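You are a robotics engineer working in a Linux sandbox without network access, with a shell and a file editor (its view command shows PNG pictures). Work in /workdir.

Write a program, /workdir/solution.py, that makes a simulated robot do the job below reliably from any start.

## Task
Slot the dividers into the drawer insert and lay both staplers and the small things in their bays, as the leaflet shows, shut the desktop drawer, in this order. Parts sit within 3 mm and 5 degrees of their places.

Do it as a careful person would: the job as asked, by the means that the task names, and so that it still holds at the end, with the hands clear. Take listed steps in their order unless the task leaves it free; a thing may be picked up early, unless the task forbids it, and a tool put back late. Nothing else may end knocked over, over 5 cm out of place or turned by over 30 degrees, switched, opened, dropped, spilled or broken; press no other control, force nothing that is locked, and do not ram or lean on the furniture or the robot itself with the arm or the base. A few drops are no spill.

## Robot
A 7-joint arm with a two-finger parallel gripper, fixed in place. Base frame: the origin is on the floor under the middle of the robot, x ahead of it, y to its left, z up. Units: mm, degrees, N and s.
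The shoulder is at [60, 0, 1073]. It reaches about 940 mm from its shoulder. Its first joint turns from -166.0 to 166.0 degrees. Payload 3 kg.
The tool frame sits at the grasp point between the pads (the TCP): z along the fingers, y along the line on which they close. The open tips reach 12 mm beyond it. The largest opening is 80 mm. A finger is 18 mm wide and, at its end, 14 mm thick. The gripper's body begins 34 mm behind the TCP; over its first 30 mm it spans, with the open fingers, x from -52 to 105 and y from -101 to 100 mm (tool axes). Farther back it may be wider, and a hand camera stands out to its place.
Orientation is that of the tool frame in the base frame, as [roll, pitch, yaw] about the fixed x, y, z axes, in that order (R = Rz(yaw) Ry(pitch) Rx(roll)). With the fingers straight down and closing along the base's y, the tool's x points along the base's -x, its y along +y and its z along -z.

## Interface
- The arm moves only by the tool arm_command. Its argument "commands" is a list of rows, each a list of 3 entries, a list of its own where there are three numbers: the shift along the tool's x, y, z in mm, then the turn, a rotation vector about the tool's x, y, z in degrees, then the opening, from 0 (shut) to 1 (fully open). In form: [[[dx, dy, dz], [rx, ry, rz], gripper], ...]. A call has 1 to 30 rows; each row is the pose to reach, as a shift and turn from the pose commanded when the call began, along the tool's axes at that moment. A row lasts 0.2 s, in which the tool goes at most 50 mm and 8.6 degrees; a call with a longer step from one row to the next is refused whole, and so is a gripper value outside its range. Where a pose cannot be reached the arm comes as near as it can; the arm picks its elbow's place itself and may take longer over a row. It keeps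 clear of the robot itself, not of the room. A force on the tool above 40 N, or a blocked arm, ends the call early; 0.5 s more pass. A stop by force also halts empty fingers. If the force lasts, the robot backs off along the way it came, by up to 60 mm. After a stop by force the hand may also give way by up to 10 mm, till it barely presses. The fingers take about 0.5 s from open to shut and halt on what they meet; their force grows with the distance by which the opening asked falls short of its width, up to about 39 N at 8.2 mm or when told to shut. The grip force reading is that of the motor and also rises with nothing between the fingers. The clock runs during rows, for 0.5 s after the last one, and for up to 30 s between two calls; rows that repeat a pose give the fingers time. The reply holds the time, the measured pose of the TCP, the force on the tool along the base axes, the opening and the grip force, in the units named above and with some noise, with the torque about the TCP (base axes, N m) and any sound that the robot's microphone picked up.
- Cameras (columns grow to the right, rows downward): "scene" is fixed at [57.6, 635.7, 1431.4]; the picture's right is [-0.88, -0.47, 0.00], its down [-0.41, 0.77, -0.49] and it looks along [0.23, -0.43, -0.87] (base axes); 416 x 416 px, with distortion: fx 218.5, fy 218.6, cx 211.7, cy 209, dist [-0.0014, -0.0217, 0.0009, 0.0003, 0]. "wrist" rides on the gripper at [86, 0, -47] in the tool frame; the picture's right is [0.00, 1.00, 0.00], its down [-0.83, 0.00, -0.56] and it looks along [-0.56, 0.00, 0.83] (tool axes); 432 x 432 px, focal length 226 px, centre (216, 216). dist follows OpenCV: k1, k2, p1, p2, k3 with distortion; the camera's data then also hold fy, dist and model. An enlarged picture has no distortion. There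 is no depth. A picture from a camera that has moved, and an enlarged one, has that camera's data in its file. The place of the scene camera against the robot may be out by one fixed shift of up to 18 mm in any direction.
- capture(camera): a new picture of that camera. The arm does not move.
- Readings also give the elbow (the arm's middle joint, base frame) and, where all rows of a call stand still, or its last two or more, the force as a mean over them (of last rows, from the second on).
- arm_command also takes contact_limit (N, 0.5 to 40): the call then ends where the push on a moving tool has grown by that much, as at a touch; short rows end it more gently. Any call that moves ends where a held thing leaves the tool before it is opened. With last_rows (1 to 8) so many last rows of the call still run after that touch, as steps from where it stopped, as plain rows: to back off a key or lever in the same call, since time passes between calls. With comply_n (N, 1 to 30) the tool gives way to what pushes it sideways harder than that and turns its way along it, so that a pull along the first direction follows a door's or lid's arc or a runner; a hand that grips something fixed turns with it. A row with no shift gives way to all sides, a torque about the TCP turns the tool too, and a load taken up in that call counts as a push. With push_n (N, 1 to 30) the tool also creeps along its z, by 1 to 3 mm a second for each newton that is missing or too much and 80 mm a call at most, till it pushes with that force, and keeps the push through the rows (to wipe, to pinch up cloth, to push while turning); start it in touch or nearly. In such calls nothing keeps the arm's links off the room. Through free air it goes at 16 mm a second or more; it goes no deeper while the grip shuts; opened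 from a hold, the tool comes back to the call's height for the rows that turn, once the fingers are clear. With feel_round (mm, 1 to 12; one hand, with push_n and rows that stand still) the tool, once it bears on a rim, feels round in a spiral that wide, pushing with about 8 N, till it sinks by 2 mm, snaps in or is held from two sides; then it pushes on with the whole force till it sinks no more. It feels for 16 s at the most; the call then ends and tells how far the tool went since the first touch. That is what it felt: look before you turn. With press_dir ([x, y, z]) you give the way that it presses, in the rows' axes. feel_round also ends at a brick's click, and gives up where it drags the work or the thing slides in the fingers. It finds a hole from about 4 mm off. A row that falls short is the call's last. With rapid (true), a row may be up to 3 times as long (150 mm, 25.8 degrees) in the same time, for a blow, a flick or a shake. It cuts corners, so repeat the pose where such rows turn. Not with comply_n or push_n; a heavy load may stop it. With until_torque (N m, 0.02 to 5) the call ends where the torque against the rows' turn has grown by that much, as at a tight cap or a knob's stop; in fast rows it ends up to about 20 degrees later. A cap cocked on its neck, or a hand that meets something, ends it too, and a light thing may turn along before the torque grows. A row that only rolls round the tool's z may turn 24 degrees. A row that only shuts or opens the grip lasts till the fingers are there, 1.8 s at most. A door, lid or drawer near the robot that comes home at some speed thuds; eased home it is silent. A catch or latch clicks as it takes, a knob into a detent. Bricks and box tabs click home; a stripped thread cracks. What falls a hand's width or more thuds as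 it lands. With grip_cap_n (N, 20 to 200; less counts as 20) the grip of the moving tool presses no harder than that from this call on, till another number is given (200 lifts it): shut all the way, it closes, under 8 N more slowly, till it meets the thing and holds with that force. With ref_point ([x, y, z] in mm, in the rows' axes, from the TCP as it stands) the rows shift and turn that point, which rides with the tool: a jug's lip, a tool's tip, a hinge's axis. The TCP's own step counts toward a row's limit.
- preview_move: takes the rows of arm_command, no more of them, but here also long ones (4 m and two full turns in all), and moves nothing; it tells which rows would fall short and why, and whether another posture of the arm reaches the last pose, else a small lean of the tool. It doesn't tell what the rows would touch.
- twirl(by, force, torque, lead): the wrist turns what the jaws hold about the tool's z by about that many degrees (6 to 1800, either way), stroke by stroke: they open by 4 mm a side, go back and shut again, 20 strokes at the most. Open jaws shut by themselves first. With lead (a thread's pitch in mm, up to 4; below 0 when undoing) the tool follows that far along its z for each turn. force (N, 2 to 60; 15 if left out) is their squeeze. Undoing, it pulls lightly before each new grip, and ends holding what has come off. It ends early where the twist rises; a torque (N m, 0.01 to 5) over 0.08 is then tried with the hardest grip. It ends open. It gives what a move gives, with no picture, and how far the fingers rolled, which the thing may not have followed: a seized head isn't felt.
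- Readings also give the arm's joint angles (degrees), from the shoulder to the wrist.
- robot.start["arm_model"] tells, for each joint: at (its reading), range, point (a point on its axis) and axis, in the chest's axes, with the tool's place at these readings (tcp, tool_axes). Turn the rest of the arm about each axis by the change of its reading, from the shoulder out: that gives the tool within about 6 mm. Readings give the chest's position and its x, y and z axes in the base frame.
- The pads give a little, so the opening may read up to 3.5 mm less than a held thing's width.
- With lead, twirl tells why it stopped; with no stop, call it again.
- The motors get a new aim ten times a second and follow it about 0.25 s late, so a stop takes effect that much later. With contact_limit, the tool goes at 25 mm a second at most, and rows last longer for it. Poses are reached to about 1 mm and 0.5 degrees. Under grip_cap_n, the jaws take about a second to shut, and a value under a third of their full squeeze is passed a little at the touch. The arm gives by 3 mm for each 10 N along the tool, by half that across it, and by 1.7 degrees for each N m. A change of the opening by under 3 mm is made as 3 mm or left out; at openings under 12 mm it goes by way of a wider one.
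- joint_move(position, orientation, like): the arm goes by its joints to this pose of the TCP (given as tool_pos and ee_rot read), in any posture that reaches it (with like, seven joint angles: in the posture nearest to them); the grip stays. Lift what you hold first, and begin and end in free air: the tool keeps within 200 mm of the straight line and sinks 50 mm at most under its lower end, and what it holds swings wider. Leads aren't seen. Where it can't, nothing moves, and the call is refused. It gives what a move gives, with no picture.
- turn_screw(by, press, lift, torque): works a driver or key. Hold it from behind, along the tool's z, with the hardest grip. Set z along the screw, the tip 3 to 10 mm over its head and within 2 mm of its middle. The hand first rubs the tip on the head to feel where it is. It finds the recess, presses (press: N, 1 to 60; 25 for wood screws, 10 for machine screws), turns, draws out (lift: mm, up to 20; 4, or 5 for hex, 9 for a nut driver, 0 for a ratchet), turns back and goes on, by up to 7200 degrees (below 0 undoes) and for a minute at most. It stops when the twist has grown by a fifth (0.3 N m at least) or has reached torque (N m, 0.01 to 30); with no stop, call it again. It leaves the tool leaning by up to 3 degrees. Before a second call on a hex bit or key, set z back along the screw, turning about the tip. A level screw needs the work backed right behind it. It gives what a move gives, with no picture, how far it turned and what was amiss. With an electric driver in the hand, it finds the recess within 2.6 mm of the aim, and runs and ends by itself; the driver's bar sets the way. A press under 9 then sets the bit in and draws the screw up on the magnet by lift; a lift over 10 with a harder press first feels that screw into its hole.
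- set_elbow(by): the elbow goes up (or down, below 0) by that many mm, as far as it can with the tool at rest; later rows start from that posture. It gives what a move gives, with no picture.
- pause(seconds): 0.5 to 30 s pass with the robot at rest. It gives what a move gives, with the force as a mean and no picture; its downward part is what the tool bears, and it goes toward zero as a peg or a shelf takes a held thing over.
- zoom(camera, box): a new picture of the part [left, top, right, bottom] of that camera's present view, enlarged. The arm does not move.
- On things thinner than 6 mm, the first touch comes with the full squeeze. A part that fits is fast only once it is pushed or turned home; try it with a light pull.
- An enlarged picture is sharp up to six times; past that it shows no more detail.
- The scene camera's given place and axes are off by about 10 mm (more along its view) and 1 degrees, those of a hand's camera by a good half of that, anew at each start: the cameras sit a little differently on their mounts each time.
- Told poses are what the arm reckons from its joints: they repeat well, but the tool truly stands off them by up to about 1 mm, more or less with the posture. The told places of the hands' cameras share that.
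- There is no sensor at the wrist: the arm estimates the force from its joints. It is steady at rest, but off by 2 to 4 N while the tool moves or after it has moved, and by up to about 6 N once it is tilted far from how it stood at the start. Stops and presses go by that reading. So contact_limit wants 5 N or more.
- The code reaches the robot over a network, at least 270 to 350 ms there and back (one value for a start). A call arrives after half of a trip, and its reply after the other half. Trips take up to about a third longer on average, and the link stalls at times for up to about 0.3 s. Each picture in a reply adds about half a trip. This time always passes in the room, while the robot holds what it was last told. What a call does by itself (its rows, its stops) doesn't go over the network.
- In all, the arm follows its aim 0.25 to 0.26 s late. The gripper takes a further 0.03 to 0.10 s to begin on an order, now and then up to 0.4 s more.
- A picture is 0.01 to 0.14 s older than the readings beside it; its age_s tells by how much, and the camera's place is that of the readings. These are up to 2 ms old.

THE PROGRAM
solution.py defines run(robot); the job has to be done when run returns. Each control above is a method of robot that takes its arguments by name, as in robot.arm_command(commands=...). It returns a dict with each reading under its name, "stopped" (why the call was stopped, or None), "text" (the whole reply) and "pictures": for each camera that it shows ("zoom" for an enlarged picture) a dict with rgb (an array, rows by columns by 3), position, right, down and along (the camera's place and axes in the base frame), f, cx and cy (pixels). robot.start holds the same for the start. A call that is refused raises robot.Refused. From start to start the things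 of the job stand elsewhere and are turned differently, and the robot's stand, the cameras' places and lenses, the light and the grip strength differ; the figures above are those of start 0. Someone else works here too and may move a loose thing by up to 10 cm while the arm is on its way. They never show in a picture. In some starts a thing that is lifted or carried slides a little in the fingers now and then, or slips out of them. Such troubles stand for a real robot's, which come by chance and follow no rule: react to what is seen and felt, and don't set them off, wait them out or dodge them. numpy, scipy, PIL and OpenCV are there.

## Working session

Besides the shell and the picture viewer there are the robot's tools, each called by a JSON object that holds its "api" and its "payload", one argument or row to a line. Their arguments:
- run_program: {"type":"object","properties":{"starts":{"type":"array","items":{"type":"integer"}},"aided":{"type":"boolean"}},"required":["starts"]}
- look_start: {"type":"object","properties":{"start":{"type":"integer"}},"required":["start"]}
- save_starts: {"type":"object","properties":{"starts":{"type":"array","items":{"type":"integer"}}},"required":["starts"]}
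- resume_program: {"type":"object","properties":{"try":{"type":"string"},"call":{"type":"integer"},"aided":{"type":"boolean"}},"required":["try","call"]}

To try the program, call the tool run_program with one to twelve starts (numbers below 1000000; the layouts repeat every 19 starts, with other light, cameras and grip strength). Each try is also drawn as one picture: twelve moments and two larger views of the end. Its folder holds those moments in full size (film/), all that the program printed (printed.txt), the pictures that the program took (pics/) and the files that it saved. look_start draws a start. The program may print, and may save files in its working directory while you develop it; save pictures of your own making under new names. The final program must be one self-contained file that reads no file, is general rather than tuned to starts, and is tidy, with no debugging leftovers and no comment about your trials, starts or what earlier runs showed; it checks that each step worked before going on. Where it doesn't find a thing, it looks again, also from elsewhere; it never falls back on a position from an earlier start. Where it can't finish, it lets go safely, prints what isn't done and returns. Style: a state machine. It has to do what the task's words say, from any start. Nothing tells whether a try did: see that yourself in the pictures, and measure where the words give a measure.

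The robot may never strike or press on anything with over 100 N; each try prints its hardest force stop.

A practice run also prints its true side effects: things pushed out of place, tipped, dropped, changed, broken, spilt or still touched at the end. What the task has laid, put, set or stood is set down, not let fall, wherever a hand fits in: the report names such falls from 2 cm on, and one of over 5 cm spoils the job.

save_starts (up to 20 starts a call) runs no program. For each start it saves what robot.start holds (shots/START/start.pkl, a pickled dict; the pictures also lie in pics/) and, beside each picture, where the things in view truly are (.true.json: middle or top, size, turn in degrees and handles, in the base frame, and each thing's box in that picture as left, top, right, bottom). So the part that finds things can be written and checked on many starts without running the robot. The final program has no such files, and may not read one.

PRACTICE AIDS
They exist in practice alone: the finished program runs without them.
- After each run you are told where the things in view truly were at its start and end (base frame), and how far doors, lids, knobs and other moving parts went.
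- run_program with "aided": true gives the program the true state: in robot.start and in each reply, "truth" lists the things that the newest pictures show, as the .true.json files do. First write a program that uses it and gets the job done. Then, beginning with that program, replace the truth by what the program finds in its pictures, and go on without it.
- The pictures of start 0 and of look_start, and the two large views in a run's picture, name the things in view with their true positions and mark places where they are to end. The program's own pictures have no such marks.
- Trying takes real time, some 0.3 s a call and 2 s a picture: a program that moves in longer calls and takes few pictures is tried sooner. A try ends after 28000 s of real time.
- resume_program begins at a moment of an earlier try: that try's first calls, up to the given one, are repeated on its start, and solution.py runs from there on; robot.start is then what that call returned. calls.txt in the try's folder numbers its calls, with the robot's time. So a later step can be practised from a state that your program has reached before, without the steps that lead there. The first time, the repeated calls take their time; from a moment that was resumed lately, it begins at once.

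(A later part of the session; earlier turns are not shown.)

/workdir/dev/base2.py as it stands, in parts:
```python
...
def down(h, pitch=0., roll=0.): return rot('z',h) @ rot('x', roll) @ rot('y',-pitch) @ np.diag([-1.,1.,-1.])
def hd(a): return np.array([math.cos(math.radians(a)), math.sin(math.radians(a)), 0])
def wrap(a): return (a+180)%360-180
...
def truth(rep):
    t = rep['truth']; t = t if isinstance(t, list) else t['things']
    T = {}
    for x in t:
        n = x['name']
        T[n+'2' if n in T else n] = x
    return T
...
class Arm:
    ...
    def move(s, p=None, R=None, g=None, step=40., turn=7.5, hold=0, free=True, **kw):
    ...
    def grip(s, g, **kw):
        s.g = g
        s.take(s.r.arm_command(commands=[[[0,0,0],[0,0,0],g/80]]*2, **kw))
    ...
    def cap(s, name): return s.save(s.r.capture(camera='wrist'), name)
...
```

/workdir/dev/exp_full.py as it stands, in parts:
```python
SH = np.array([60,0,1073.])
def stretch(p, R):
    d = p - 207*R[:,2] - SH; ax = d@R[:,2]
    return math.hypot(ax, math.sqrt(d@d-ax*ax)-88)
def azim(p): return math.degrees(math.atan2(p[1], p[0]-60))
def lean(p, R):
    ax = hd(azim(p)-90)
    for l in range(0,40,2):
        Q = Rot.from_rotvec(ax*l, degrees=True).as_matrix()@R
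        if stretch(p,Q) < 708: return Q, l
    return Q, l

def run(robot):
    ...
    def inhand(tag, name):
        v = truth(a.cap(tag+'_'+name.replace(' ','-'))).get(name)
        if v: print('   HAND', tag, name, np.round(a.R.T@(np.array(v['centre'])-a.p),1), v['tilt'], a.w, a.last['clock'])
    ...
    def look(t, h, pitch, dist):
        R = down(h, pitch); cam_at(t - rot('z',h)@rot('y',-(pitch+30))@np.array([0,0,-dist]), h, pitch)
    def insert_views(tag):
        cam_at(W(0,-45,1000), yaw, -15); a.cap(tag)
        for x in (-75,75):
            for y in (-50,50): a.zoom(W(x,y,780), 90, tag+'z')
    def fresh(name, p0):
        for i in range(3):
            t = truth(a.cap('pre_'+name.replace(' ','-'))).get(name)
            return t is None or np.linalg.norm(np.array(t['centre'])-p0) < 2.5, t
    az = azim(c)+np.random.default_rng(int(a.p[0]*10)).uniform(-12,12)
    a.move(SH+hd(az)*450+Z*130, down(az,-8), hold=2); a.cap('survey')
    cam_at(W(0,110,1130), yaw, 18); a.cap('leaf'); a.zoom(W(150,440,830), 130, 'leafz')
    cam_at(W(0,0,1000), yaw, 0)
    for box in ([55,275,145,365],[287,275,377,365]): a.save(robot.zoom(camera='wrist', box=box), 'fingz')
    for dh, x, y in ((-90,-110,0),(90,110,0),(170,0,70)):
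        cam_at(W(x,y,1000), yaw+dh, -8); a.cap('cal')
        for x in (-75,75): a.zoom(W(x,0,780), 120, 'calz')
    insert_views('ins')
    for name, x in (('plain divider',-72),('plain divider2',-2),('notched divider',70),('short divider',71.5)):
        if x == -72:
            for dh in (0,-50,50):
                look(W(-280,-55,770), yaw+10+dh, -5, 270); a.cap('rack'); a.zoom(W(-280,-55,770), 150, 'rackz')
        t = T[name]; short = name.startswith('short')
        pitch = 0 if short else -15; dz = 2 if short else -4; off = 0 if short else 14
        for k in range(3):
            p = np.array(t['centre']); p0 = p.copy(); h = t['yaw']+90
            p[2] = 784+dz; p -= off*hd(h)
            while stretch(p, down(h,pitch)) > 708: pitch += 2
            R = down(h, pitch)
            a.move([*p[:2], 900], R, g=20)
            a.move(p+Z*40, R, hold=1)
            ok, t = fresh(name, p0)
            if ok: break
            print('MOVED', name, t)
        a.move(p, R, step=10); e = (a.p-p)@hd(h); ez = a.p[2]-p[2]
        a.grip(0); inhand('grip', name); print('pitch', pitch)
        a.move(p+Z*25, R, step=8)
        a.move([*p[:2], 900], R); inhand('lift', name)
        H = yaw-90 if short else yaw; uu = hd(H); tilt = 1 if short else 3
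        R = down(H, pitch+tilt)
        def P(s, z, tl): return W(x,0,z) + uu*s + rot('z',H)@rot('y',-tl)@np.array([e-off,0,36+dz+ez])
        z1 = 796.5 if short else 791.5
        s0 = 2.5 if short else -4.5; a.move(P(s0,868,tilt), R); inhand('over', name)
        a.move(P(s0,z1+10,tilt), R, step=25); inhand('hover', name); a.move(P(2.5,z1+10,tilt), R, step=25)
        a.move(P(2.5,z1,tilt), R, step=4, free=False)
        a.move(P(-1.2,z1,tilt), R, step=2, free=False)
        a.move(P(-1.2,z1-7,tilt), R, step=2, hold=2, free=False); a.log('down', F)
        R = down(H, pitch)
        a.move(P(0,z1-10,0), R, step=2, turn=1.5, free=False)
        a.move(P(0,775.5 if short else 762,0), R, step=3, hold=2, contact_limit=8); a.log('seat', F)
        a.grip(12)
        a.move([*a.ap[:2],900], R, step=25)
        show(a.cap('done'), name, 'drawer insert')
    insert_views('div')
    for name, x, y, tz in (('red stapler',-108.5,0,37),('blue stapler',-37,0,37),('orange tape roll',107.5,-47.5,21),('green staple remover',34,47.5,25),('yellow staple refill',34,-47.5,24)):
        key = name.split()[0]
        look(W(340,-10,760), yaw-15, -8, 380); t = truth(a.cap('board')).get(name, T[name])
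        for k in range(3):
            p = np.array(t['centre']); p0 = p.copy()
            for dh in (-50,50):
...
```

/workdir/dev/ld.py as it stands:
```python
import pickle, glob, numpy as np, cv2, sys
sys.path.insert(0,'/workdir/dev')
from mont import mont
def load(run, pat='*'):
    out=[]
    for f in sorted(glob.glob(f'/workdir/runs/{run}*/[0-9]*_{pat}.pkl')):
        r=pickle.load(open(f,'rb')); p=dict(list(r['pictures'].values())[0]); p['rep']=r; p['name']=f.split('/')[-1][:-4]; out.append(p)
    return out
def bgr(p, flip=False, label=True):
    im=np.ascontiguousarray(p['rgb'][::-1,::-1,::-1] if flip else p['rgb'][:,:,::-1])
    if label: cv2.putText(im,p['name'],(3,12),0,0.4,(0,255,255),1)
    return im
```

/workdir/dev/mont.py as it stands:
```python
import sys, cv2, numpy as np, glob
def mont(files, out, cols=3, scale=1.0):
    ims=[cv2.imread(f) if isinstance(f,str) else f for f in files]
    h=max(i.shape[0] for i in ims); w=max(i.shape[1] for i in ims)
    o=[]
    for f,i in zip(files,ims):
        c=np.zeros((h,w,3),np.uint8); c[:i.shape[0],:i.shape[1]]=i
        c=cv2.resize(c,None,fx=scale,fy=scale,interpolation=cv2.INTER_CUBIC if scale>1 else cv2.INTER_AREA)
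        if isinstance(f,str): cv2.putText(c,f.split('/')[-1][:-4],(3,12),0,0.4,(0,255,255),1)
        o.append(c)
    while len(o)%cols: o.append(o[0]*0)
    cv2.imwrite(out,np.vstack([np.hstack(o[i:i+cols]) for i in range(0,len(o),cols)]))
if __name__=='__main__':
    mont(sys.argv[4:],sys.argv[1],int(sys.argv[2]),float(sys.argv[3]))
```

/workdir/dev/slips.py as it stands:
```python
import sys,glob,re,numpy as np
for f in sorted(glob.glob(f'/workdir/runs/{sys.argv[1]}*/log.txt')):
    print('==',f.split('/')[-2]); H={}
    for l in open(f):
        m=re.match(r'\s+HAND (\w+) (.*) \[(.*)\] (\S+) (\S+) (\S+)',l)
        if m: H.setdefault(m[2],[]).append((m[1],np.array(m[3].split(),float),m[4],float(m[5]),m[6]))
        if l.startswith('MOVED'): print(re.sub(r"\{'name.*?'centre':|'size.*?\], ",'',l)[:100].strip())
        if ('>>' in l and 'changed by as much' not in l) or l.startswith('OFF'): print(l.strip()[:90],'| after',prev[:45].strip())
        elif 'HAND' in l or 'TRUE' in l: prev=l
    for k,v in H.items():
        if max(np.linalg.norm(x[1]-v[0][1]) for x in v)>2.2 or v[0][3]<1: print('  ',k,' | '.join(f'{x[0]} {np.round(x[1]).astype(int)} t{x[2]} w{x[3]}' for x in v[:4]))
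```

View /workdir/tmp/m.png

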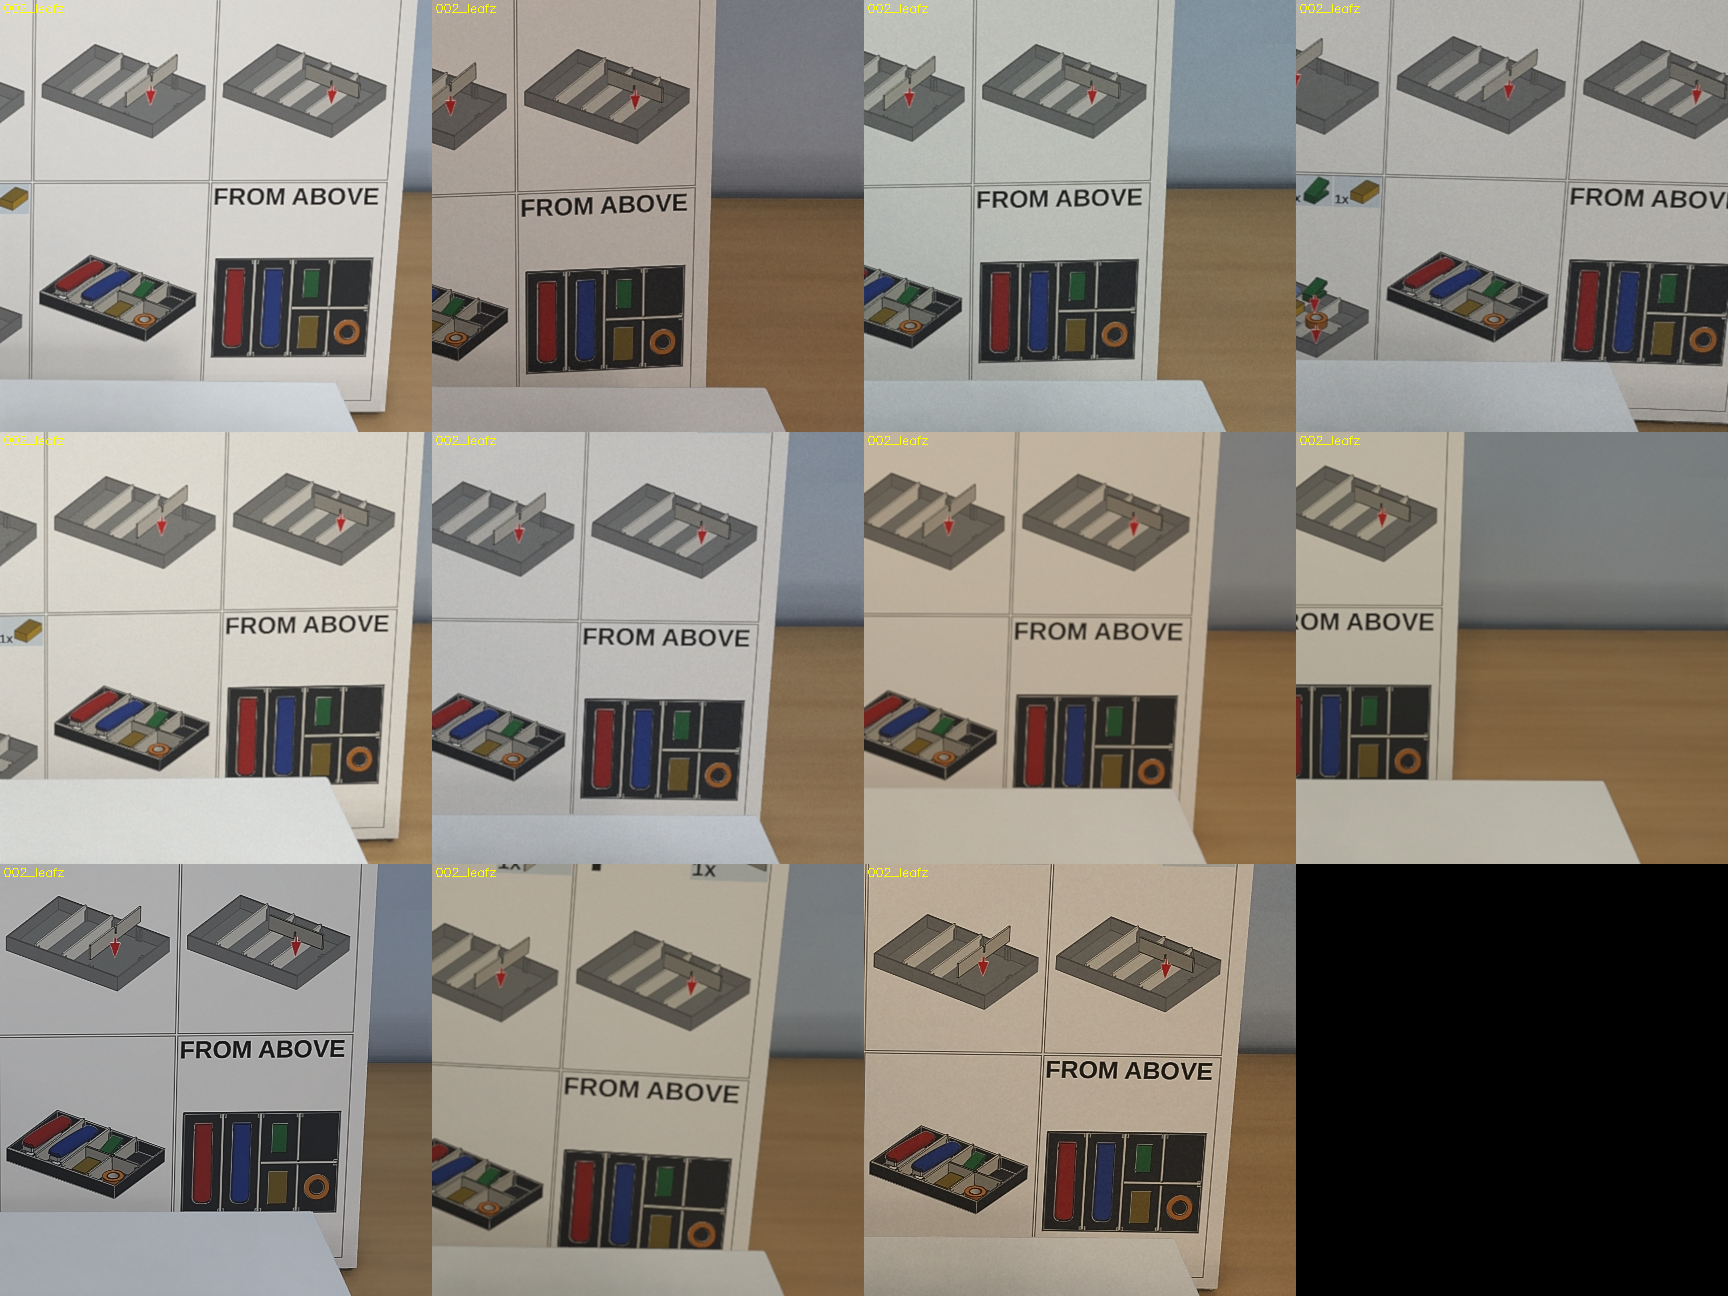

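View /workdir/tmp/m2.png

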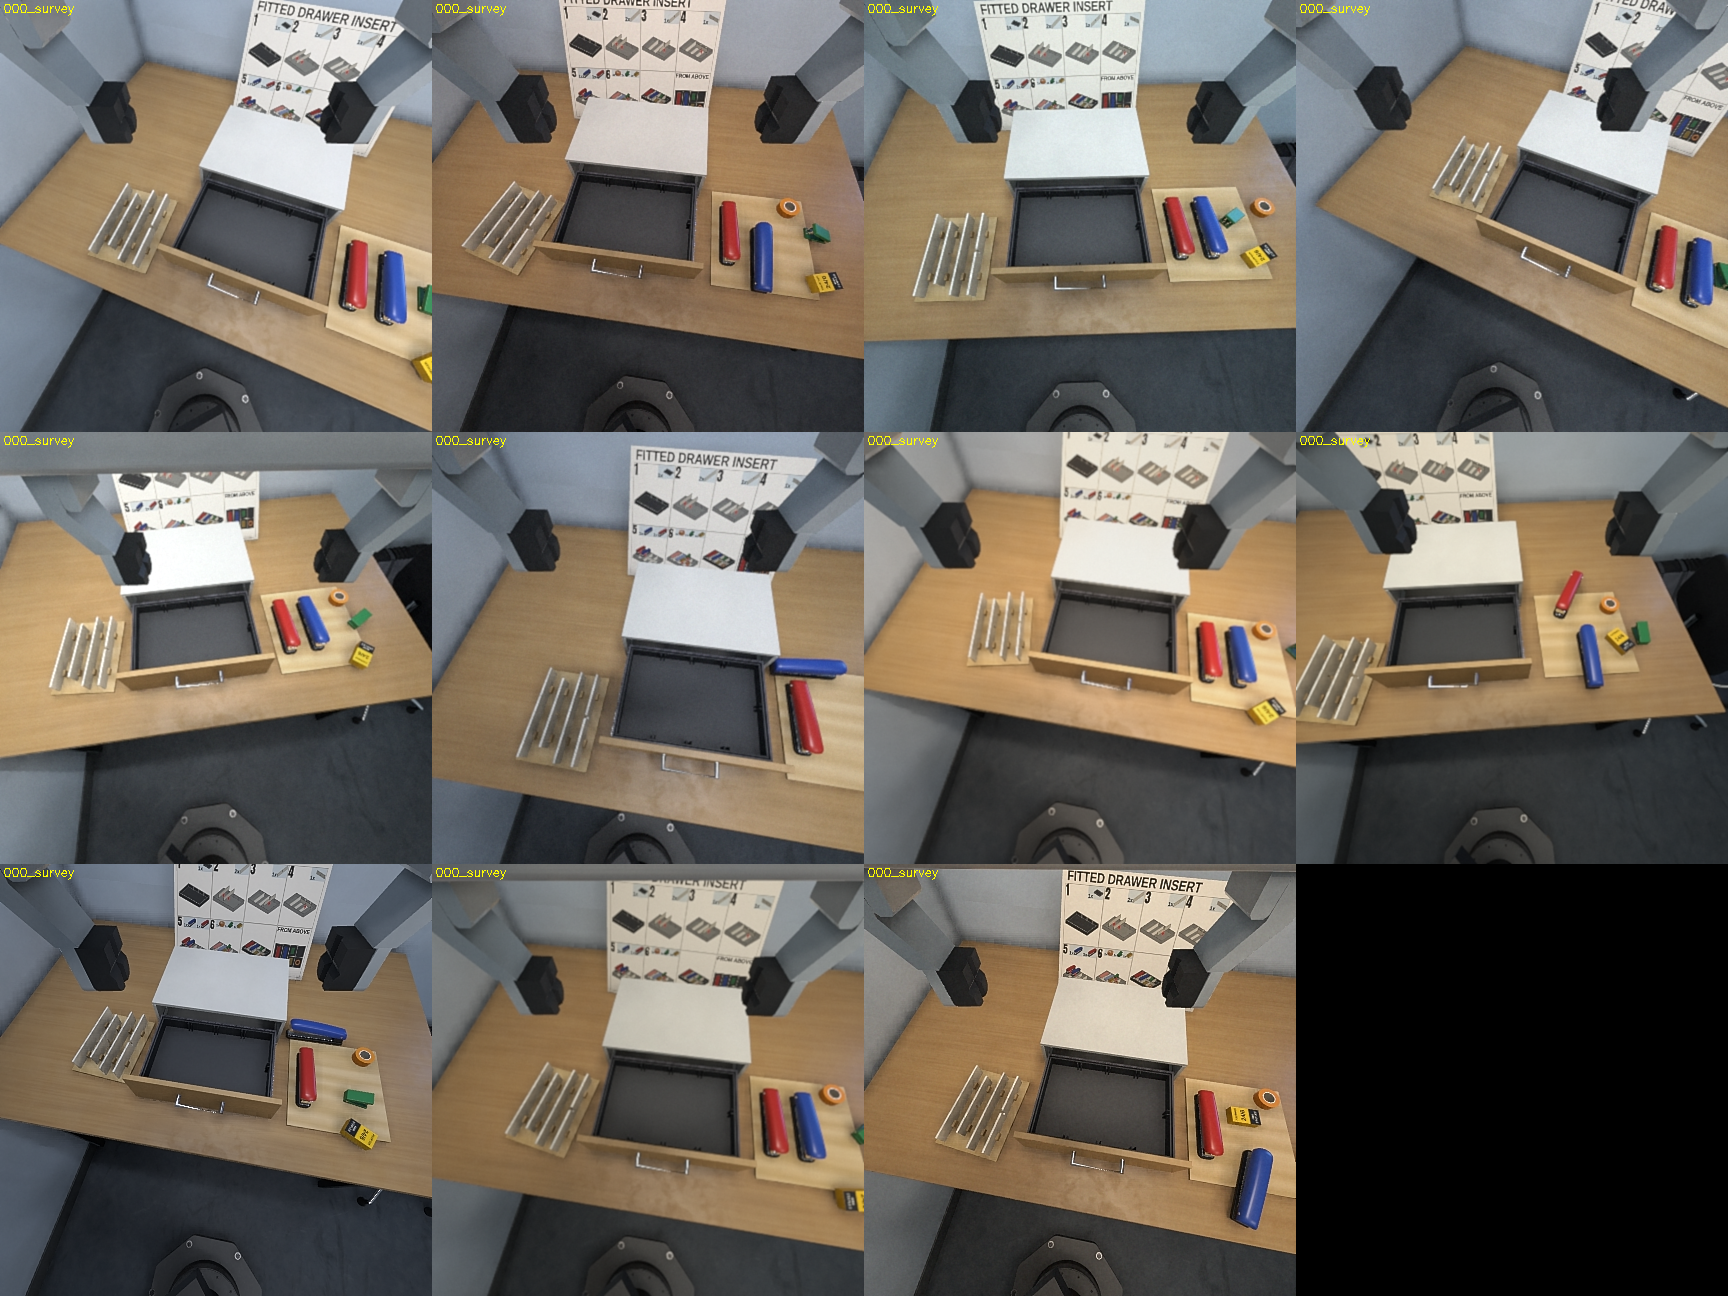

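```bash
cd /workdir; python3 dev/slips.py 011; python3 dev/slips.py 010; cat runs/011_start0/printed.txt | head; cat > /tmp/a.py <<'E'
import sys; sys.path.insert(0,'/workdir/dev')
from ld import *
ims=[]
for r in ('011_start0','011_start15','011_start7'):
    ims+=[bgr(p,True) for p in load(r,'rackz')]
mont(ims,'tmp/m.png',3,1.3)
E
python3 /tmp/a.py
```

```text
== 011_start0
>> heard: thud | after HAND grip short divider [-0.9 -0.7 20.3] 0
>> stopped in row 5: the held thing left the tool; the commanded pose is now the measured  | after HAND grip short divider [-0.9 -0.7 20.3] 0
>> heard: thud | after TRUE desktop drawer [  0.  139.9 777. ] 45
   short divider grip [-1 -1 20] t0 w3.5 | lift [ -2  23 140] t56 w0.0 | over [387 -34 142] t56 w0.0 | hover [386 -32  80] t56 w0.0
   blue stapler grip [ 0  0 11] t0 w33.2 | lift [ 0  0 11] t0 w33.2 | over [ 2  0 11] t0 w33.2 | hover [ 2 -1 10] t0 w33.2
== 011_start14
OFF [1.60940875 1.48603226 2.301618  ] | after HAND over plain divider [-20.5   0.   23.4
OFF [-1.34033872 -1.26371521 -1.698382  ] | after HAND hover plain divider [-18.8   0.4  24.
OFF [ 0.3535284   1.93015191 -0.8       ] | after HAND hover plain divider [-18.8   0.4  24.
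OFF [-1.87376208  1.12899353  0.8       ] | after TRUE drawer insert [  0.   -0.8 776. ] 0.0
OFF [ 0.52623792 -0.77100647 -3.6       ] | after HAND grip plain divider2 [-17.9  -0.1  10.
OFF [ 1.22623792 -0.57100647  3.        ] | after HAND grip plain divider2 [-17.9  -0.1  10.
>> stopped in row 7: the force on the tool passed its limit at 50 N (the readings are from | after TRUE drawer insert [  0.7  -0.1 776. ] 1.0
OFF [ 2.62623792  3.82899353 -1.        ] | after HAND grip notched divider [-17.2   3.1  34
OFF [ 1.92623792 -2.97100647 -4.5       ] | after HAND grip notched divider [-17.2   3.1  34
>> heard: thud | after HAND lift green staple remover [1.2 0.1 7.
>> stopped in row 9: the held thing left the tool; the commanded pose is now the measured  | after HAND lift green staple remover [1.2 0.1 7.
>> heard: thud | after TRUE desktop drawer [  1.4 140.6 777. ] 45
OFF [-0.25786438  0.24213562 -4.4       ] | after TRUE desktop drawer [  1.4 147.7 777. ] 45
   plain divider grip [-18   0  10] t1 w3.6 | lift [-20   0  24] t0 w2.6 | over [-20   0  23] t3 w2.6 | hover [-19   0  25] t3 w2.9
   notched divider grip [-17   3  35] t0 w0.0 | lift [-48   3 121] t0 w0.0 | over [ 44 295 172] t0 w0.0 | hover [ 58 296 106] t0 w0.0
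   red stapler grip [ 1  0 11] t0 w33.1 | lift [ 1  0 11] t0 w33.1 | over [ 1  0 15] t3 w33.1 | hover [ 2  0 15] t3 w33.1
   green staple remover grip [1 0 6] t0 w27.4 | lift [1 0 7] t0 w27.4 | over [  63 -157  140] t90 w0.0 | hover [  69 -284   57] t90 w0.0
== 011_start15
OFF [0.7 1.9 0.5] | after TRUE drawer insert [  0.    0.6 776. ] 0.0
>> stopped in row 4: the held thing left the tool; the commanded pose is now the measured  | after HAND lift short divider [ 0.9 -0.6 20.6] 1
>> stopped in row 3: the held thing left the tool; the commanded pose is now the measured  | after HAND grip blue stapler [ 2.1 -2.7 24.5] 13
>> heard: thud | after TRUE desktop drawer [  0. 142. 777.] 45.0
>> stopped in row 5: the force on the tool passed its limit at 41 N (the readings are from | after TRUE desktop drawer [  0. 142. 777.] 45.0
OFF [ 0.14213562  0.04213562 -2.8       ] | after TRUE desktop drawer [ -0.7 148.4 777. ] 45
   notched divider grip [-18   0  11] t0 w3.2 | lift [-17   0  11] t0 w3.2 | over [-18   0  14] t0 w3.2 | hover [-18   0  14] t1 w3.2
   short divider grip [ 2  0 21] t1 w3.5 | lift [ 1 -1 21] t1 w3.5 | over [ 20  52 139] t90 w0.0 | hover [343  23  67] t90 w0.0
   blue stapler grip [ 2 -3 24] t13 w30.8 | lift [ 7 -4 69] t0 w0.0 | over [-145 -295  146] t0 w0.0 | hover [-145 -295   77] t0 w0.0
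== 011_start16
OFF [1.54667011 2.04161947 2.53766839] | after HAND over notched divider [-20.6   0.8  25
OFF [-1.40307736 -2.308128   -2.06233161] | after HAND hover notched divider [-18.3   0.3  2
OFF [ 1.27108941  1.76603878 -0.7       ] | after HAND hover notched divider [-18.3   0.3  2
OFF [1.4792101  0.30716806 8.4       ] | after HAND over orange tape roll [-3.1  0.3 10.6
>> heard: thud | after TRUE desktop drawer [ -0.  138.5 777. ] 45
   notched divider grip [-17   1  11] t1 w3.5 | lift [-19   1  26] t0 w2.7 | over [-21   1  26] t3 w2.7 | hover [-18   0  27] t4 w2.7
== 011_start18
>> heard: thud | after TRUE desktop drawer [ -0.  139.9 777. ] 45
OFF [ 0.84213562 -0.35786438 -2.9       ] | after TRUE desktop drawer [ -0.  148.4 777. ] 45
   short divider grip [ 0  0 20] t1 w3.5 | lift [ 0  0 20] t0 w3.5 | over [ 1  0 24] t1 w3.2 | hover [ 0  0 25] t1 w3.2
   blue stapler grip [ 0  0 12] t0 w33.3 | lift [ 0  0 11] t0 w33.3 | over [ 0  0 16] t1 w33.0 | hover [ 1  0 16] t1 w33.0
== 011_start2
>> heard: thud | after HAND grip notched divider [-17.3   0.4  10
>> stopped in row 5: the held thing left the tool; the commanded pose is now the measured  | after HAND grip notched divider [-17.3   0.4  10
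>> stopped in row 1: the held thing left the tool; the commanded pose is now the measured  | after HAND over yellow staple refill [-35.    0.
>> heard: thud | after TRUE desktop drawer [  0.  140.7 777. ] 90
   notched divider grip [-17   0  10] t0 w4.0 | lift [-47 -44 147] t99 w0.0 | over [  4 251 158] t99 w0.0 | hover [ 18 250  93] t99 w0.0
   short divider grip [ 1  0 20] t1 w3.6 | lift [ 1  0 21] t0 w3.4 | over [ 0  0 24] t1 w3.4 | hover [ 1  0 23] t1 w3.4
   orange tape roll grip [-59  54  17] t0 w0.0 | lift [-46  54 166] t0 w0.0 | over [-180 -359  162] t0 w0.0 | hover [-180 -359   77] t0 w0.0
   yellow staple refill grip [-3  0 13] t0 w34.4 | lift [-4 -1 13] t0 w34.4 | over [-35   0 132] t0 w34.6 | hover [-34   1 129] t0 w0.0
== 011_start4
>> stopped in row 6: the held thing left the tool; the commanded pose is now the measured  | after HAND grip green staple remover [-2.  0.  6
>> stopped in row 5: the held thing left the tool; the commanded pose is now the measured  | after HAND over yellow staple refill [-2.7 -0.3
>> heard: thud | after TRUE desktop drawer [  0.  138.5 777. ] 45
   plain divider grip [-15   0  13] t0 w3.5 | lift [-16   0  14] t0 w3.5 | over [-15   1  16] t0 w3.5 | hover [-15   0  16] t0 w3.5
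   orange tape roll grip [-3  1 12] t10 w45.1 | lift [-4  1 11] t10 w45.1 | over [-5  1 18] t6 w43.5 | hover [-5  1 18] t6 w43.5
   green staple remover grip [-2  0  6] t0 w27.4 | lift [-47 -11 100] t0 w0.0 | over [-68 341 131] t0 w0.0 | hover [-40 341  56] t0 w0.0
   yellow staple refill grip [-2  0 13] t0 w35.1 | lift [-2 -1 14] t0 w35.1 | over [-3  0 13] t8 w35.1 | hover [-15   1  60] t0 w0.0
== 011_start6
>> heard: thud | after TRUE desktop drawer [ -0.  139.2 777. ] 45
   red stapler grip [ 0  0 11] t0 w33.4 | lift [ 0  0 11] t0 w33.4 | over [ 1  0 16] t2 w33.2 | hover [ 1  0 15] t2 w33.2
== 011_start7
>> out of reach, approached as far as the arm can: row 7 (row 7: the arm would meet the ro | after TRUE drawer insert [ -0.4   0.2 776. ] 0.0
OFF [9.42697321 9.92697321 1.6       ] | after TRUE drawer insert [ -0.4   0.2 776. ] 0.0
>> out of reach, approached as far as the arm can: row 1 (row 1: the arm would meet the ro | after TRUE drawer insert [ -0.4   0.2 776. ] 0.0
OFF [10.02697321  9.82697321 95.3       ] | after TRUE drawer insert [ -0.4   0.2 776. ] 0.0
OFF [1.25983826 0.67060885 5.06781476] | after TRUE desktop drawer [ -0.4  -6.9 777. ] 45
== 011_start8
>> heard: thud | after TRUE desktop drawer [ -0.  141.3 777. ] 45
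>> stopped in row 6: the force on the tool passed its limit at 40 N (the readings are from | after TRUE desktop drawer [ -0.  141.3 777. ] 45
OFF [-0.05786438 -0.05786438 -2.6       ] | after TRUE desktop drawer [ -0.  148.4 777. ] 45
```

View /workdir/tmp/m.png

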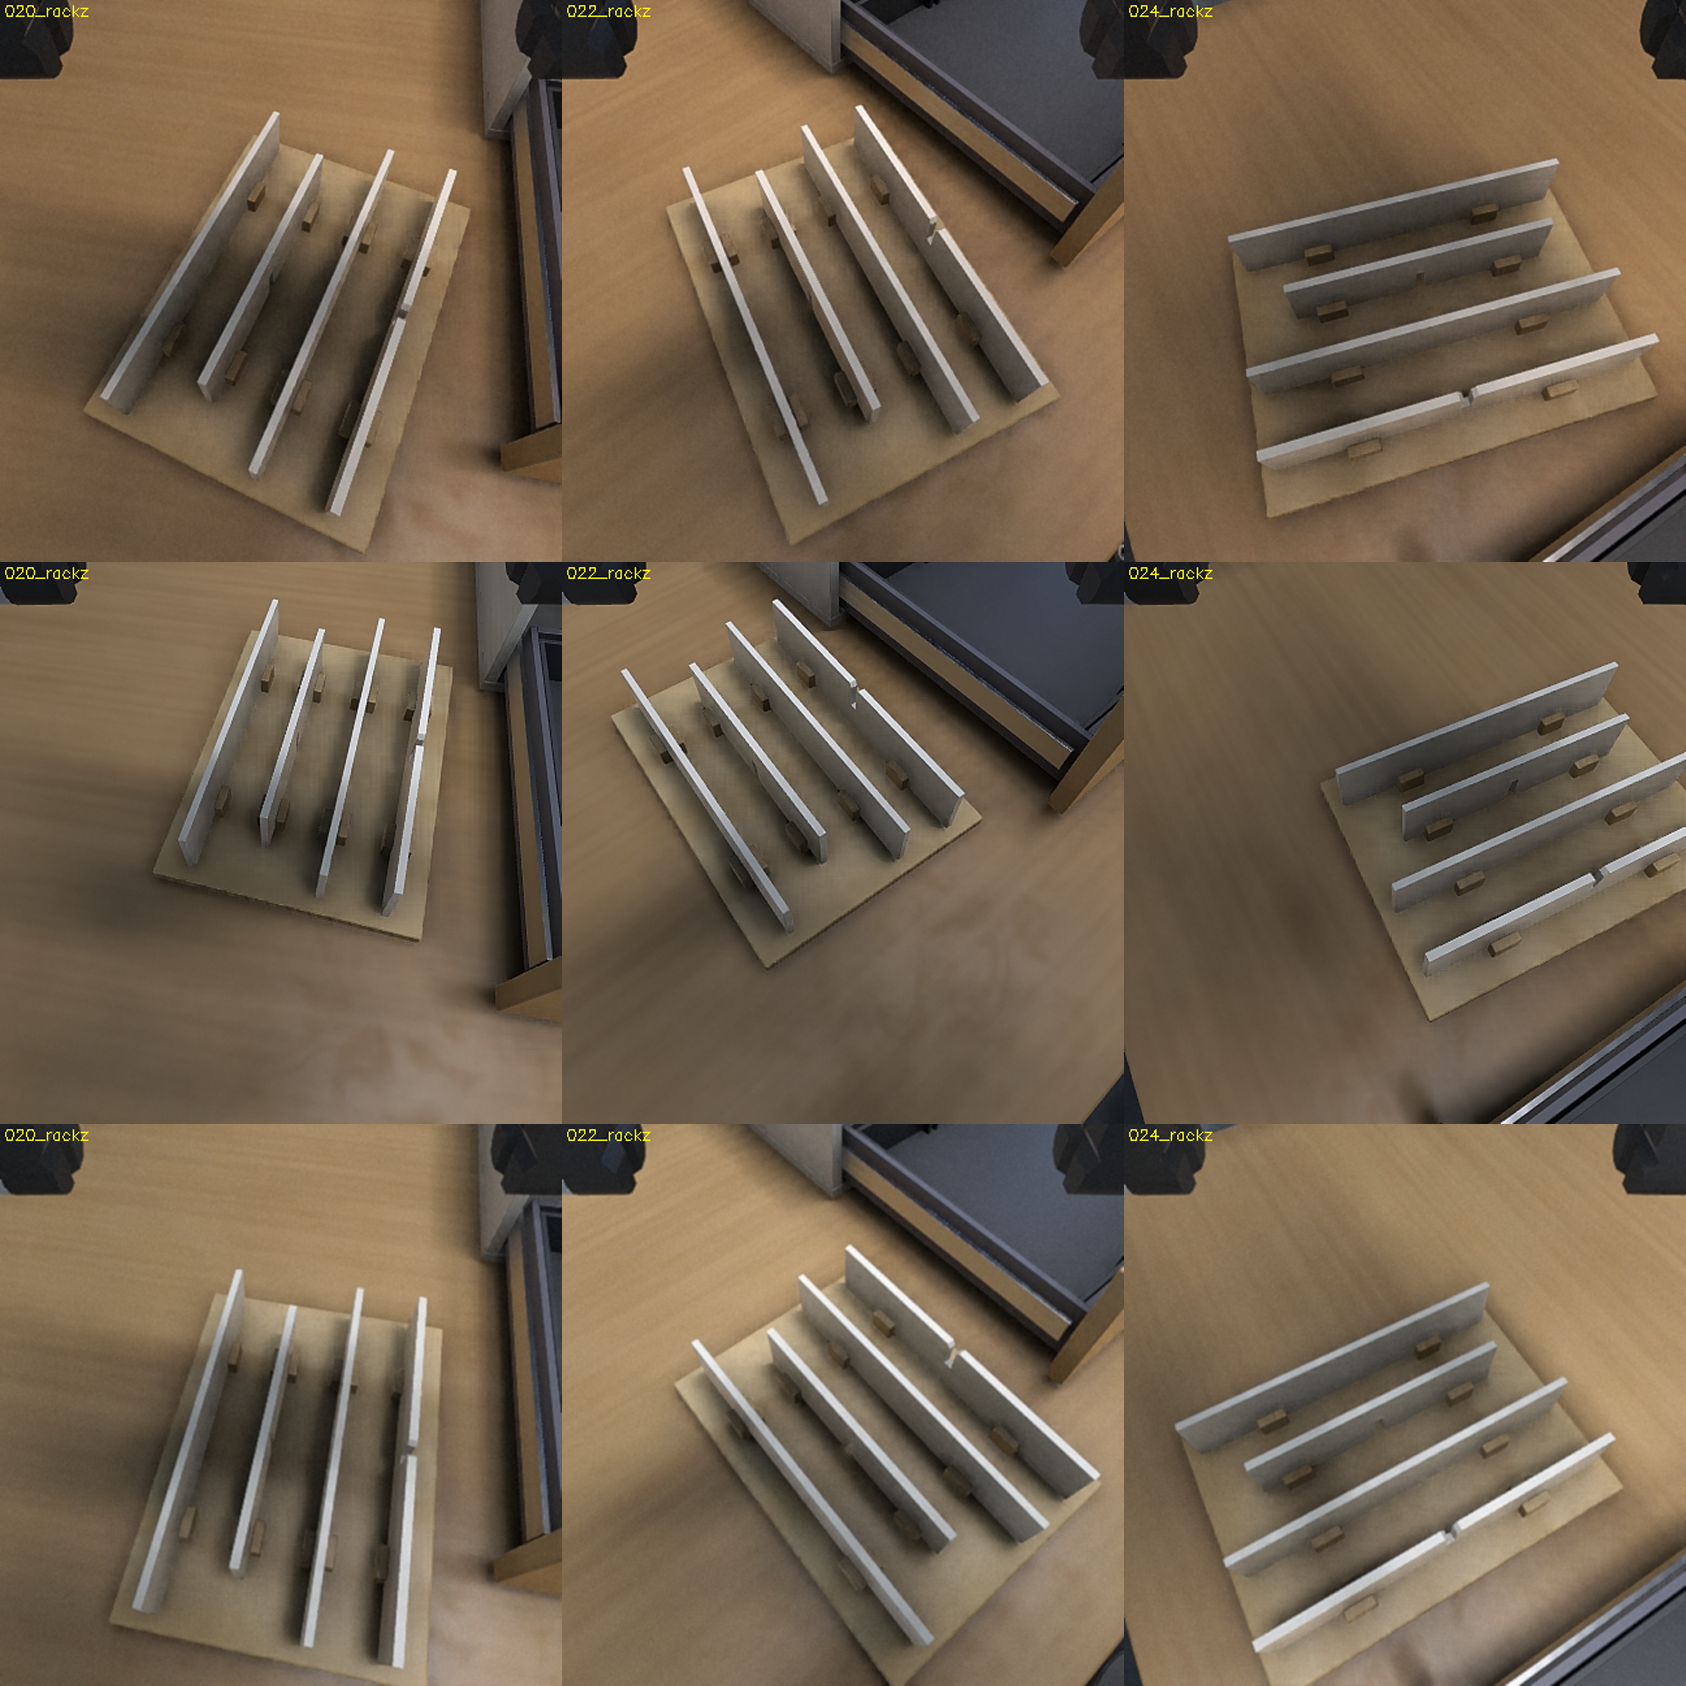

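```bash
cd /workdir; python3 - <<'E'
s=open('dev/exp_full.py').read()
head=s[:s.index("    az = azim(c)+np.random")]
open('dev/exp_head2.py','w').write(head)
body='''
    az = azim(c)
    a.move(SH+hd(az)*450+Z*130, down(az,-8), hold=2)
    for name, x in (('plain divider',-72),('plain divider2',-2),('notched divider',70),('short divider',71.5)):
        t = T[name]; short = name.startswith('short')
        pitch = 0; dz = -16; off = 0 if name[0]=='p' else 14
        for k in range(3):
            p = np.array(t['centre']); p0 = p.copy(); h = t['yaw']+90
            p[2] = 784+dz; p -= off*hd(h)
            while stretch(p, down(h,pitch)) > 708: pitch += 2
            R = down(h, pitch)
            a.move([*p[:2], 900], R, g=16)
            a.move(p+Z*50, R, hold=1)
            break
        a.move(p, R, step=10)
        a.grip(0); inhand('grip', name)
        a.move(p+Z*25, R, step=8)
        a.move([*p[:2], 880], R); inhand('lift', name)
        a.move(W(x,-20,880), down(yaw,pitch)); a.move(W(x,-20,840)); inhand('over', name)
        a.move([*p[:2], 840], R); inhand('back', name)
        a.move(p+Z*15, R); a.move(p, R, step=4, contact_limit=7); a.grip(16); a.move(a.ap+Z*100)
    for name, x, y, tz in (('red stapler',-108.5,0,30),('blue stapler',-37,0,30),('orange tape roll',107.5,-47.5,15),('green staple remover',34,47.5,16),('yellow staple refill',34,-47.5,15)):
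        key = name.split()[0]
        look(W(340,-10,760), yaw-15, -8, 380); t = truth(a.cap('board')).get(name, T[name])
        for k in range(3):
            p = np.array(t['centre']); p0 = p.copy()
            pitch = 0
            h = azim(p) if key == 'orange' else t['yaw']+90; H = yaw
            if abs(wrap(h-azim(p))) > 90: h += 180
            p[2] += tz - t['size'][2]/2
            R, l = lean(p, down(h, pitch)); print(name, 'lean', l, 'h', wrap(h-azim(p)))
            a.move([*p[:2], 900], R, g=t['size'][0]+16)
            a.move(p+Z*55, R, hold=1)
            ok, t2 = fresh(name, p0)
            if ok: break
            t = t2; print('MOVED', name, t)
        a.move(p, R, step=5, contact_limit=8); p = a.ap.copy()
        a.grip(0); inhand('grip', name)
        a.move([*p[:2], 900], R, step=25); inhand('lift', name)
        a.move(W(x,y,900), down(H,pitch)); a.move(W(x,y,850)); inhand('over', name)
        a.move(W(x,y,900)); a.move([*p[:2], 900], R); inhand('back', name)
        a.move(p+Z*15, R); a.move(p, R, step=4, contact_limit=7); a.grip(t['size'][0]+16); a.move(a.ap+Z*120)
'''
open('solution.py','w').write(open('dev/base2.py').read()+head+body)
E
```

```text
(no output)
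```

{"api": "run_program", "payload": {
  "starts": [0,2,4,14,15,16],
  "aided": true
}}

```text
start 0: the program ran to its end; ended at 279 s after 169 calls; force stops 2, the hardest at 57 N; side effects: none; picture: runs/012_start0/film.png
truly, at the start (base frame, mm): plain divider middle [140.0, 727.0, 766.0], turned -59.0 degrees; plain divider middle [177.0, 666.0, 766.0], turned -59.0 degrees; notched divider middle [196.0, 635.0, 766.0], turned -59.0 degrees; short divider middle [160.0, 697.0, 766.0], turned -59.0 degrees; red stapler middle [559.0, 354.0, 773.0], turned 135.0 degrees; blue stapler middle [573.0, 269.0, 773.0], turned -48.0 degrees; yellow staple refill middle [642.0, 149.0, 758.0], turned 61.0 degrees; green staple remover middle [729.0, 222.0, 762.0], turned 41.0 degrees; orange tape roll middle [730.0, 310.0, 757.0], turned -45.0 degrees; desktop drawer middle [358.0, 485.0, 777.0], slid to 200.0 (shut 0.0, open 200.0); stationery board middle [615.0, 297.0, 744.0], turned -45.0 degrees
truly, at the end (base frame, mm): plain divider middle [141.0, 727.0, 766.0], turned -59.0 degrees; plain divider middle [178.0, 666.0, 766.0], turned -59.0 degrees; notched divider middle [196.0, 635.0, 766.0], turned -59.0 degrees; short divider middle [160.0, 696.0, 766.0], turned -59.0 degrees; red stapler middle [559.0, 354.0, 773.0], turned 135.0 degrees; blue stapler middle [573.0, 270.0, 773.0], turned -48.0 degrees; yellow staple refill middle [653.0, 158.0, 757.0], turned 60.0 degrees; green staple remover middle [728.0, 222.0, 762.0], turned 41.0 degrees; orange tape roll middle [731.0, 310.0, 757.0], turned -44.0 degrees; desktop drawer middle [358.0, 486.0, 777.0], slid to 199.0 (shut 0.0, open 200.0); stationery board middle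 [615.0, 297.0, 744.0], turned -45.0 degrees
truly, parts that move: desktop drawer slides from 0 (shut) to 200 (open) mm: 200 at the start, 199 to 200 on the way, 199 at the end

start 2: the program ran to its end; ended at 281 s after 172 calls; force stops 0; side effects: none; picture: runs/012_start2/film.png
truly, at the start (base frame, mm): plain divider middle [597.0, 324.0, 766.0], turned -90.0 degrees; plain divider middle [596.0, 252.0, 766.0], turned -90.0 degrees; notched divider middle [596.0, 216.0, 766.0], turned -90.0 degrees; short divider middle [598.0, 288.0, 766.0], turned -90.0 degrees; red stapler middle [645.0, -245.0, 773.0], turned 90.0 degrees; blue stapler middle [645.0, -317.0, 773.0], turned 90.0 degrees; yellow staple refill middle [573.0, -418.0, 759.0], turned 21.0 degrees; green staple remover middle [670.0, -390.0, 765.0], turned 32.0 degrees; orange tape roll middle [700.0, -483.0, 749.0], turned -114.0 degrees; desktop drawer middle [596.0, -10.0, 777.0], slid to 200.0 (shut 0.0, open 200.0); drawer insert middle [647.0, -10.0, 776.0], turned -90.0 degrees; divider rack middle [596.0, 270.0, 750.0], turned -90.0 degrees
truly, at the end (base frame, mm): plain divider middle [599.0, 324.0, 766.0], turned -90.0 degrees; plain divider middle [597.0, 252.0, 766.0], turned -90.0 degrees; notched divider middle [598.0, 216.0, 766.0], turned -90.0 degrees; short divider middle [599.0, 288.0, 766.0], turned -90.0 degrees; blue stapler middle [645.0, -317.0, 773.0], turned 90.0 degrees; yellow staple refill middle [573.0, -418.0, 759.0], turned 21.0 degrees; green staple remover middle [670.0, -390.0, 765.0], turned 32.0 degrees; orange tape roll middle [634.0, -546.0, 749.0], turned -114.0 degrees; desktop drawer middle [586.0, -21.0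, 777.0], slid to 200.0 (shut 0.0, open 200.0); stationery board middle [645.0, -325.0, 744.0], turned -90.0 degrees; drawer insert middle [638.0, -17.0, 776.0], turned -86.0 degrees
truly, parts that move: desktop drawer slides from 0 (shut) to 200 (open) mm: 200 at the start, 200 to 200 on the way, 200 at the end; chair seat turns from 0 (shut) to 360 (open) degrees: 0 at the start, 0 to 0 on the way, 0 at the end

start 4: the program ran to its end; ended at 285 s after 169 calls; force stops 1, the hardest at 51 N; side effects: none; picture: runs/012_start4/film.png
truly, at the start (base frame, mm): plain divider middle [180.0, 770.0, 766.0], turned -40.0 degrees; plain divider middle [235.0, 723.0, 766.0], turned -40.0 degrees; notched divider middle [263.0, 700.0, 766.0], turned -40.0 degrees; short divider middle [209.0, 748.0, 766.0], turned -40.0 degrees; red stapler middle [559.0, 354.0, 773.0], turned 135.0 degrees; blue stapler middle [609.0, 303.0, 773.0], turned 135.0 degrees; yellow staple refill middle [771.0, 310.0, 759.0], turned -106.0 degrees; green staple remover middle [665.0, 274.0, 765.0], turned 141.0 degrees; orange tape roll middle [733.0, 226.0, 754.0], turned -138.0 degrees; desktop drawer middle [358.0, 485.0, 777.0], slid to 200.0 (shut 0.0, open 200.0); drawer insert middle [394.0, 521.0, 776.0], turned -45.0 degrees; stationery board middle [615.0, 297.0, 744.0], turned -45.0 degrees
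truly, at the end (base frame, mm): plain divider middle [266.0, 652.0, 747.0], turned 140.0 degrees; plain divider middle [241.0, 732.0, 766.0], turned -40.0 degrees; notched divider middle [244.0, 712.0, 762.0], turned -40.0 degrees; short divider middle [210.0, 750.0, 766.0], turned -40.0 degrees; red stapler middle [558.0, 354.0, 773.0], turned 135.0 degrees; blue stapler middle [607.0, 305.0, 773.0], turned 136.0 degrees; yellow staple refill middle [772.0, 309.0, 759.0], turned -106.0 degrees; green staple remover middle [665.0, 275.0, 765.0], turned 141.0 degrees; orange tape roll middle [733.0, 227.0, 754.0], turned -139.0 degrees; desktop drawer middle [357.0, 490.0, 777.0], slid to 200.0 (shut 0.0, open 200.0); stationery board middle [616.0, 297.0, 744.0], turned -45.0 degrees; desktop drawer unit middle [544.0, 670.0, 792.0], turned -46.0 degrees
truly, parts that move: desktop drawer slides from 0 (shut) to 200 (open) mm: 200 at the start, 200 to 200 on the way, 200 at the end

start 14: the program ran to its end; ended at 286 s after 169 calls; force stops 2, the hardest at 69 N; side effects: none; picture: runs/012_start14/film.png
truly, at the start (base frame, mm): plain divider middle [175.0, 700.0, 766.0], turned -54.0 degrees; plain divider middle [217.0, 642.0, 766.0], turned -54.0 degrees; notched divider middle [239.0, 613.0, 766.0], turned -54.0 degrees; short divider middle [197.0, 672.0, 766.0], turned -54.0 degrees; red stapler middle [753.0, 391.0, 773.0], turned 105.0 degrees; blue stapler middle [631.0, 246.0, 773.0], turned -47.0 degrees; yellow staple refill middle [720.0, 211.0, 759.0], turned -15.0 degrees; green staple remover middle [781.0, 179.0, 757.0], turned -45.0 degrees; orange tape roll middle [801.0, 288.0, 757.0], turned -122.0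 degrees; desktop drawer middle [428.0, 485.0, 777.0], slid to 200.0 (shut 0.0, open 200.0); stationery board middle [693.0, 300.0, 744.0], turned -45.0 degrees; drawer insert middle [464.0, 521.0, 776.0], turned -45.0 degrees
truly, at the end (base frame, mm): plain divider middle [155.0, 733.0, 747.0], turned 126.0 degrees; plain divider middle [218.0, 641.0, 766.0], turned -54.0 degrees; notched divider middle [239.0, 613.0, 766.0], turned -54.0 degrees; short divider middle [198.0, 672.0, 766.0], turned -54.0 degrees; red stapler middle [754.0, 391.0, 773.0], turned 105.0 degrees; blue stapler middle [638.0, 235.0, 773.0], turned -52.0 degrees; yellow staple refill middle [720.0, 211.0, 759.0], turned -15.0 degrees; green staple remover middle [781.0, 179.0, 757.0], turned -45.0 degrees; orange tape roll middle [801.0, 288.0, 757.0], turned -126.0 degrees; desktop drawer middle [430.0, 478.0, 777.0], slid to 200.0 (shut 0.0, open 200.0); stationery board middle [693.0, 300.0, 744.0], turned -45.0 degrees; drawer insert middle [464.0, 516.0, 776.0], turned -43.0 degrees
truly, parts that move: desktop drawer slides from 0 (shut) to 200 (open) mm: 200 at the start, 194.6 to 200 on the way, 200 at the end

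start 15: the program ran to its end; ended at 297 s after 172 calls; force stops 0; side effects: none; picture: runs/012_start15/film.png
truly, at the start (base frame, mm): plain divider middle [218.0, 799.0, 766.0], turned -50.0 degrees; plain divider middle [264.0, 744.0, 766.0], turned -50.0 degrees; notched divider middle [288.0, 716.0, 766.0], turned -50.0 degrees; short divider middle [242.0, 772.0, 766.0], turned -50.0 degrees; red stapler middle [594.0, 389.0, 773.0], turned 135.0 degrees; blue stapler middle [716.0, 471.0, 769.0], turned 46.0 degrees; yellow staple refill middle [593.0, 221.0, 759.0], turned -164.0 degrees; green staple remover middle [658.0, 277.0, 765.0], turned -146.0 degrees; orange tape roll middle [765.0, 345.0, 757.0], turned -45.0 degrees; desktop drawer middle [393.0, 520.0, 777.0], slid to 200.0 (shut 0.0, open 200.0); stationery board middle [651.0, 332.0, 744.0], turned -45.0 degrees
truly, at the end (base frame, mm): plain divider middle [219.0, 799.0, 766.0], turned -50.0 degrees; notched divider middle [287.0, 716.0, 766.0], turned -50.0 degrees; short divider middle [243.0, 773.0, 766.0], turned -50.0 degrees; red stapler middle [595.0, 389.0, 773.0], turned 135.0 degrees; blue stapler middle [795.0, 436.0, 765.0], turned 44.0 degrees; yellow staple refill middle [593.0, 220.0, 759.0], turned -164.0 degrees; green staple remover middle [648.0, 269.0, 765.0], turned -149.0 degrees; orange tape roll middle [766.0, 345.0, 757.0], turned -45.0 degrees; desktop drawer middle [393.0, 520.0, 777.0], slid to 200.0 (shut 0.0, open 200.0); stationery board middle [651.0, 332.0, 744.0], turned -45.0 degrees; drawer insert middle [429.0, 556.0, 776.0], turned -45.0 degrees
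truly, parts that move: desktop drawer slides from 0 (shut) to 200 (open) mm: 200 at the start, 200 to 200 on the way, 200 at the end

start 16: the program ran to its end; ended at 284 s after 169 calls; force stops 0; side effects: none; picture: runs/012_start16/film.png
truly, at the start (base frame, mm): plain divider middle [184.0, 627.0, 766.0], turned -54.0 degrees; plain divider middle [226.0, 568.0, 766.0], turned -54.0 degrees; notched divider middle [247.0, 539.0, 766.0], turned -54.0 degrees; short divider middle [206.0, 598.0, 766.0], turned -54.0 degrees; red stapler middle [594.0, 248.0, 773.0], turned 135.0 degrees; blue stapler middle [645.0, 197.0, 773.0], turned 135.0 degrees; yellow staple refill middle [608.0, 44.0, 756.0], turned -128.0 degrees; green staple remover middle [746.0, 103.0, 763.0], turned -98.0 degrees; orange tape roll middle [765.0, 204.0, 757.0], turned -45.0 degrees; desktop drawer middle [393.0, 379.0, 777.0], slid to 200.0 (shut 0.0, open 200.0); divider rack middle [216.0, 583.0, 750.0], turned -54.0 degrees
truly, at the end (base frame, mm): plain divider middle [184.0, 628.0, 766.0], turned -54.0 degrees; plain divider middle [375.0, 451.0, 781.0], turned -133.0 degrees; notched divider middle [247.0, 540.0, 766.0], turned -54.0 degrees; short divider middle [206.0, 598.0, 766.0], turned -54.0 degrees; red stapler middle [593.0, 248.0, 773.0], turned 135.0 degrees; blue stapler middle [644.0, 197.0, 773.0], turned 135.0 degrees; yellow staple refill middle [609.0, 44.0, 756.0], turned -128.0 degrees; green staple remover middle [747.0, 101.0, 763.0], turned -97.0 degrees; orange tape roll middle [765.0, 205.0, 757.0], turned -46.0 degrees; desktop drawer middle [393.0, 371.0, 777.0], slid to 200.0 (shut 0.0, open 200.0); stationery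 board middle [651.0, 191.0, 744.0], turned -45.0 degrees; drawer insert middle [428.0, 410.0, 776.0], turned -43.0 degrees
truly, parts that move: desktop drawer slides from 0 (shut) to 200 (open) mm: 200 at the start, 200 to 200 on the way, 200 at the end
```

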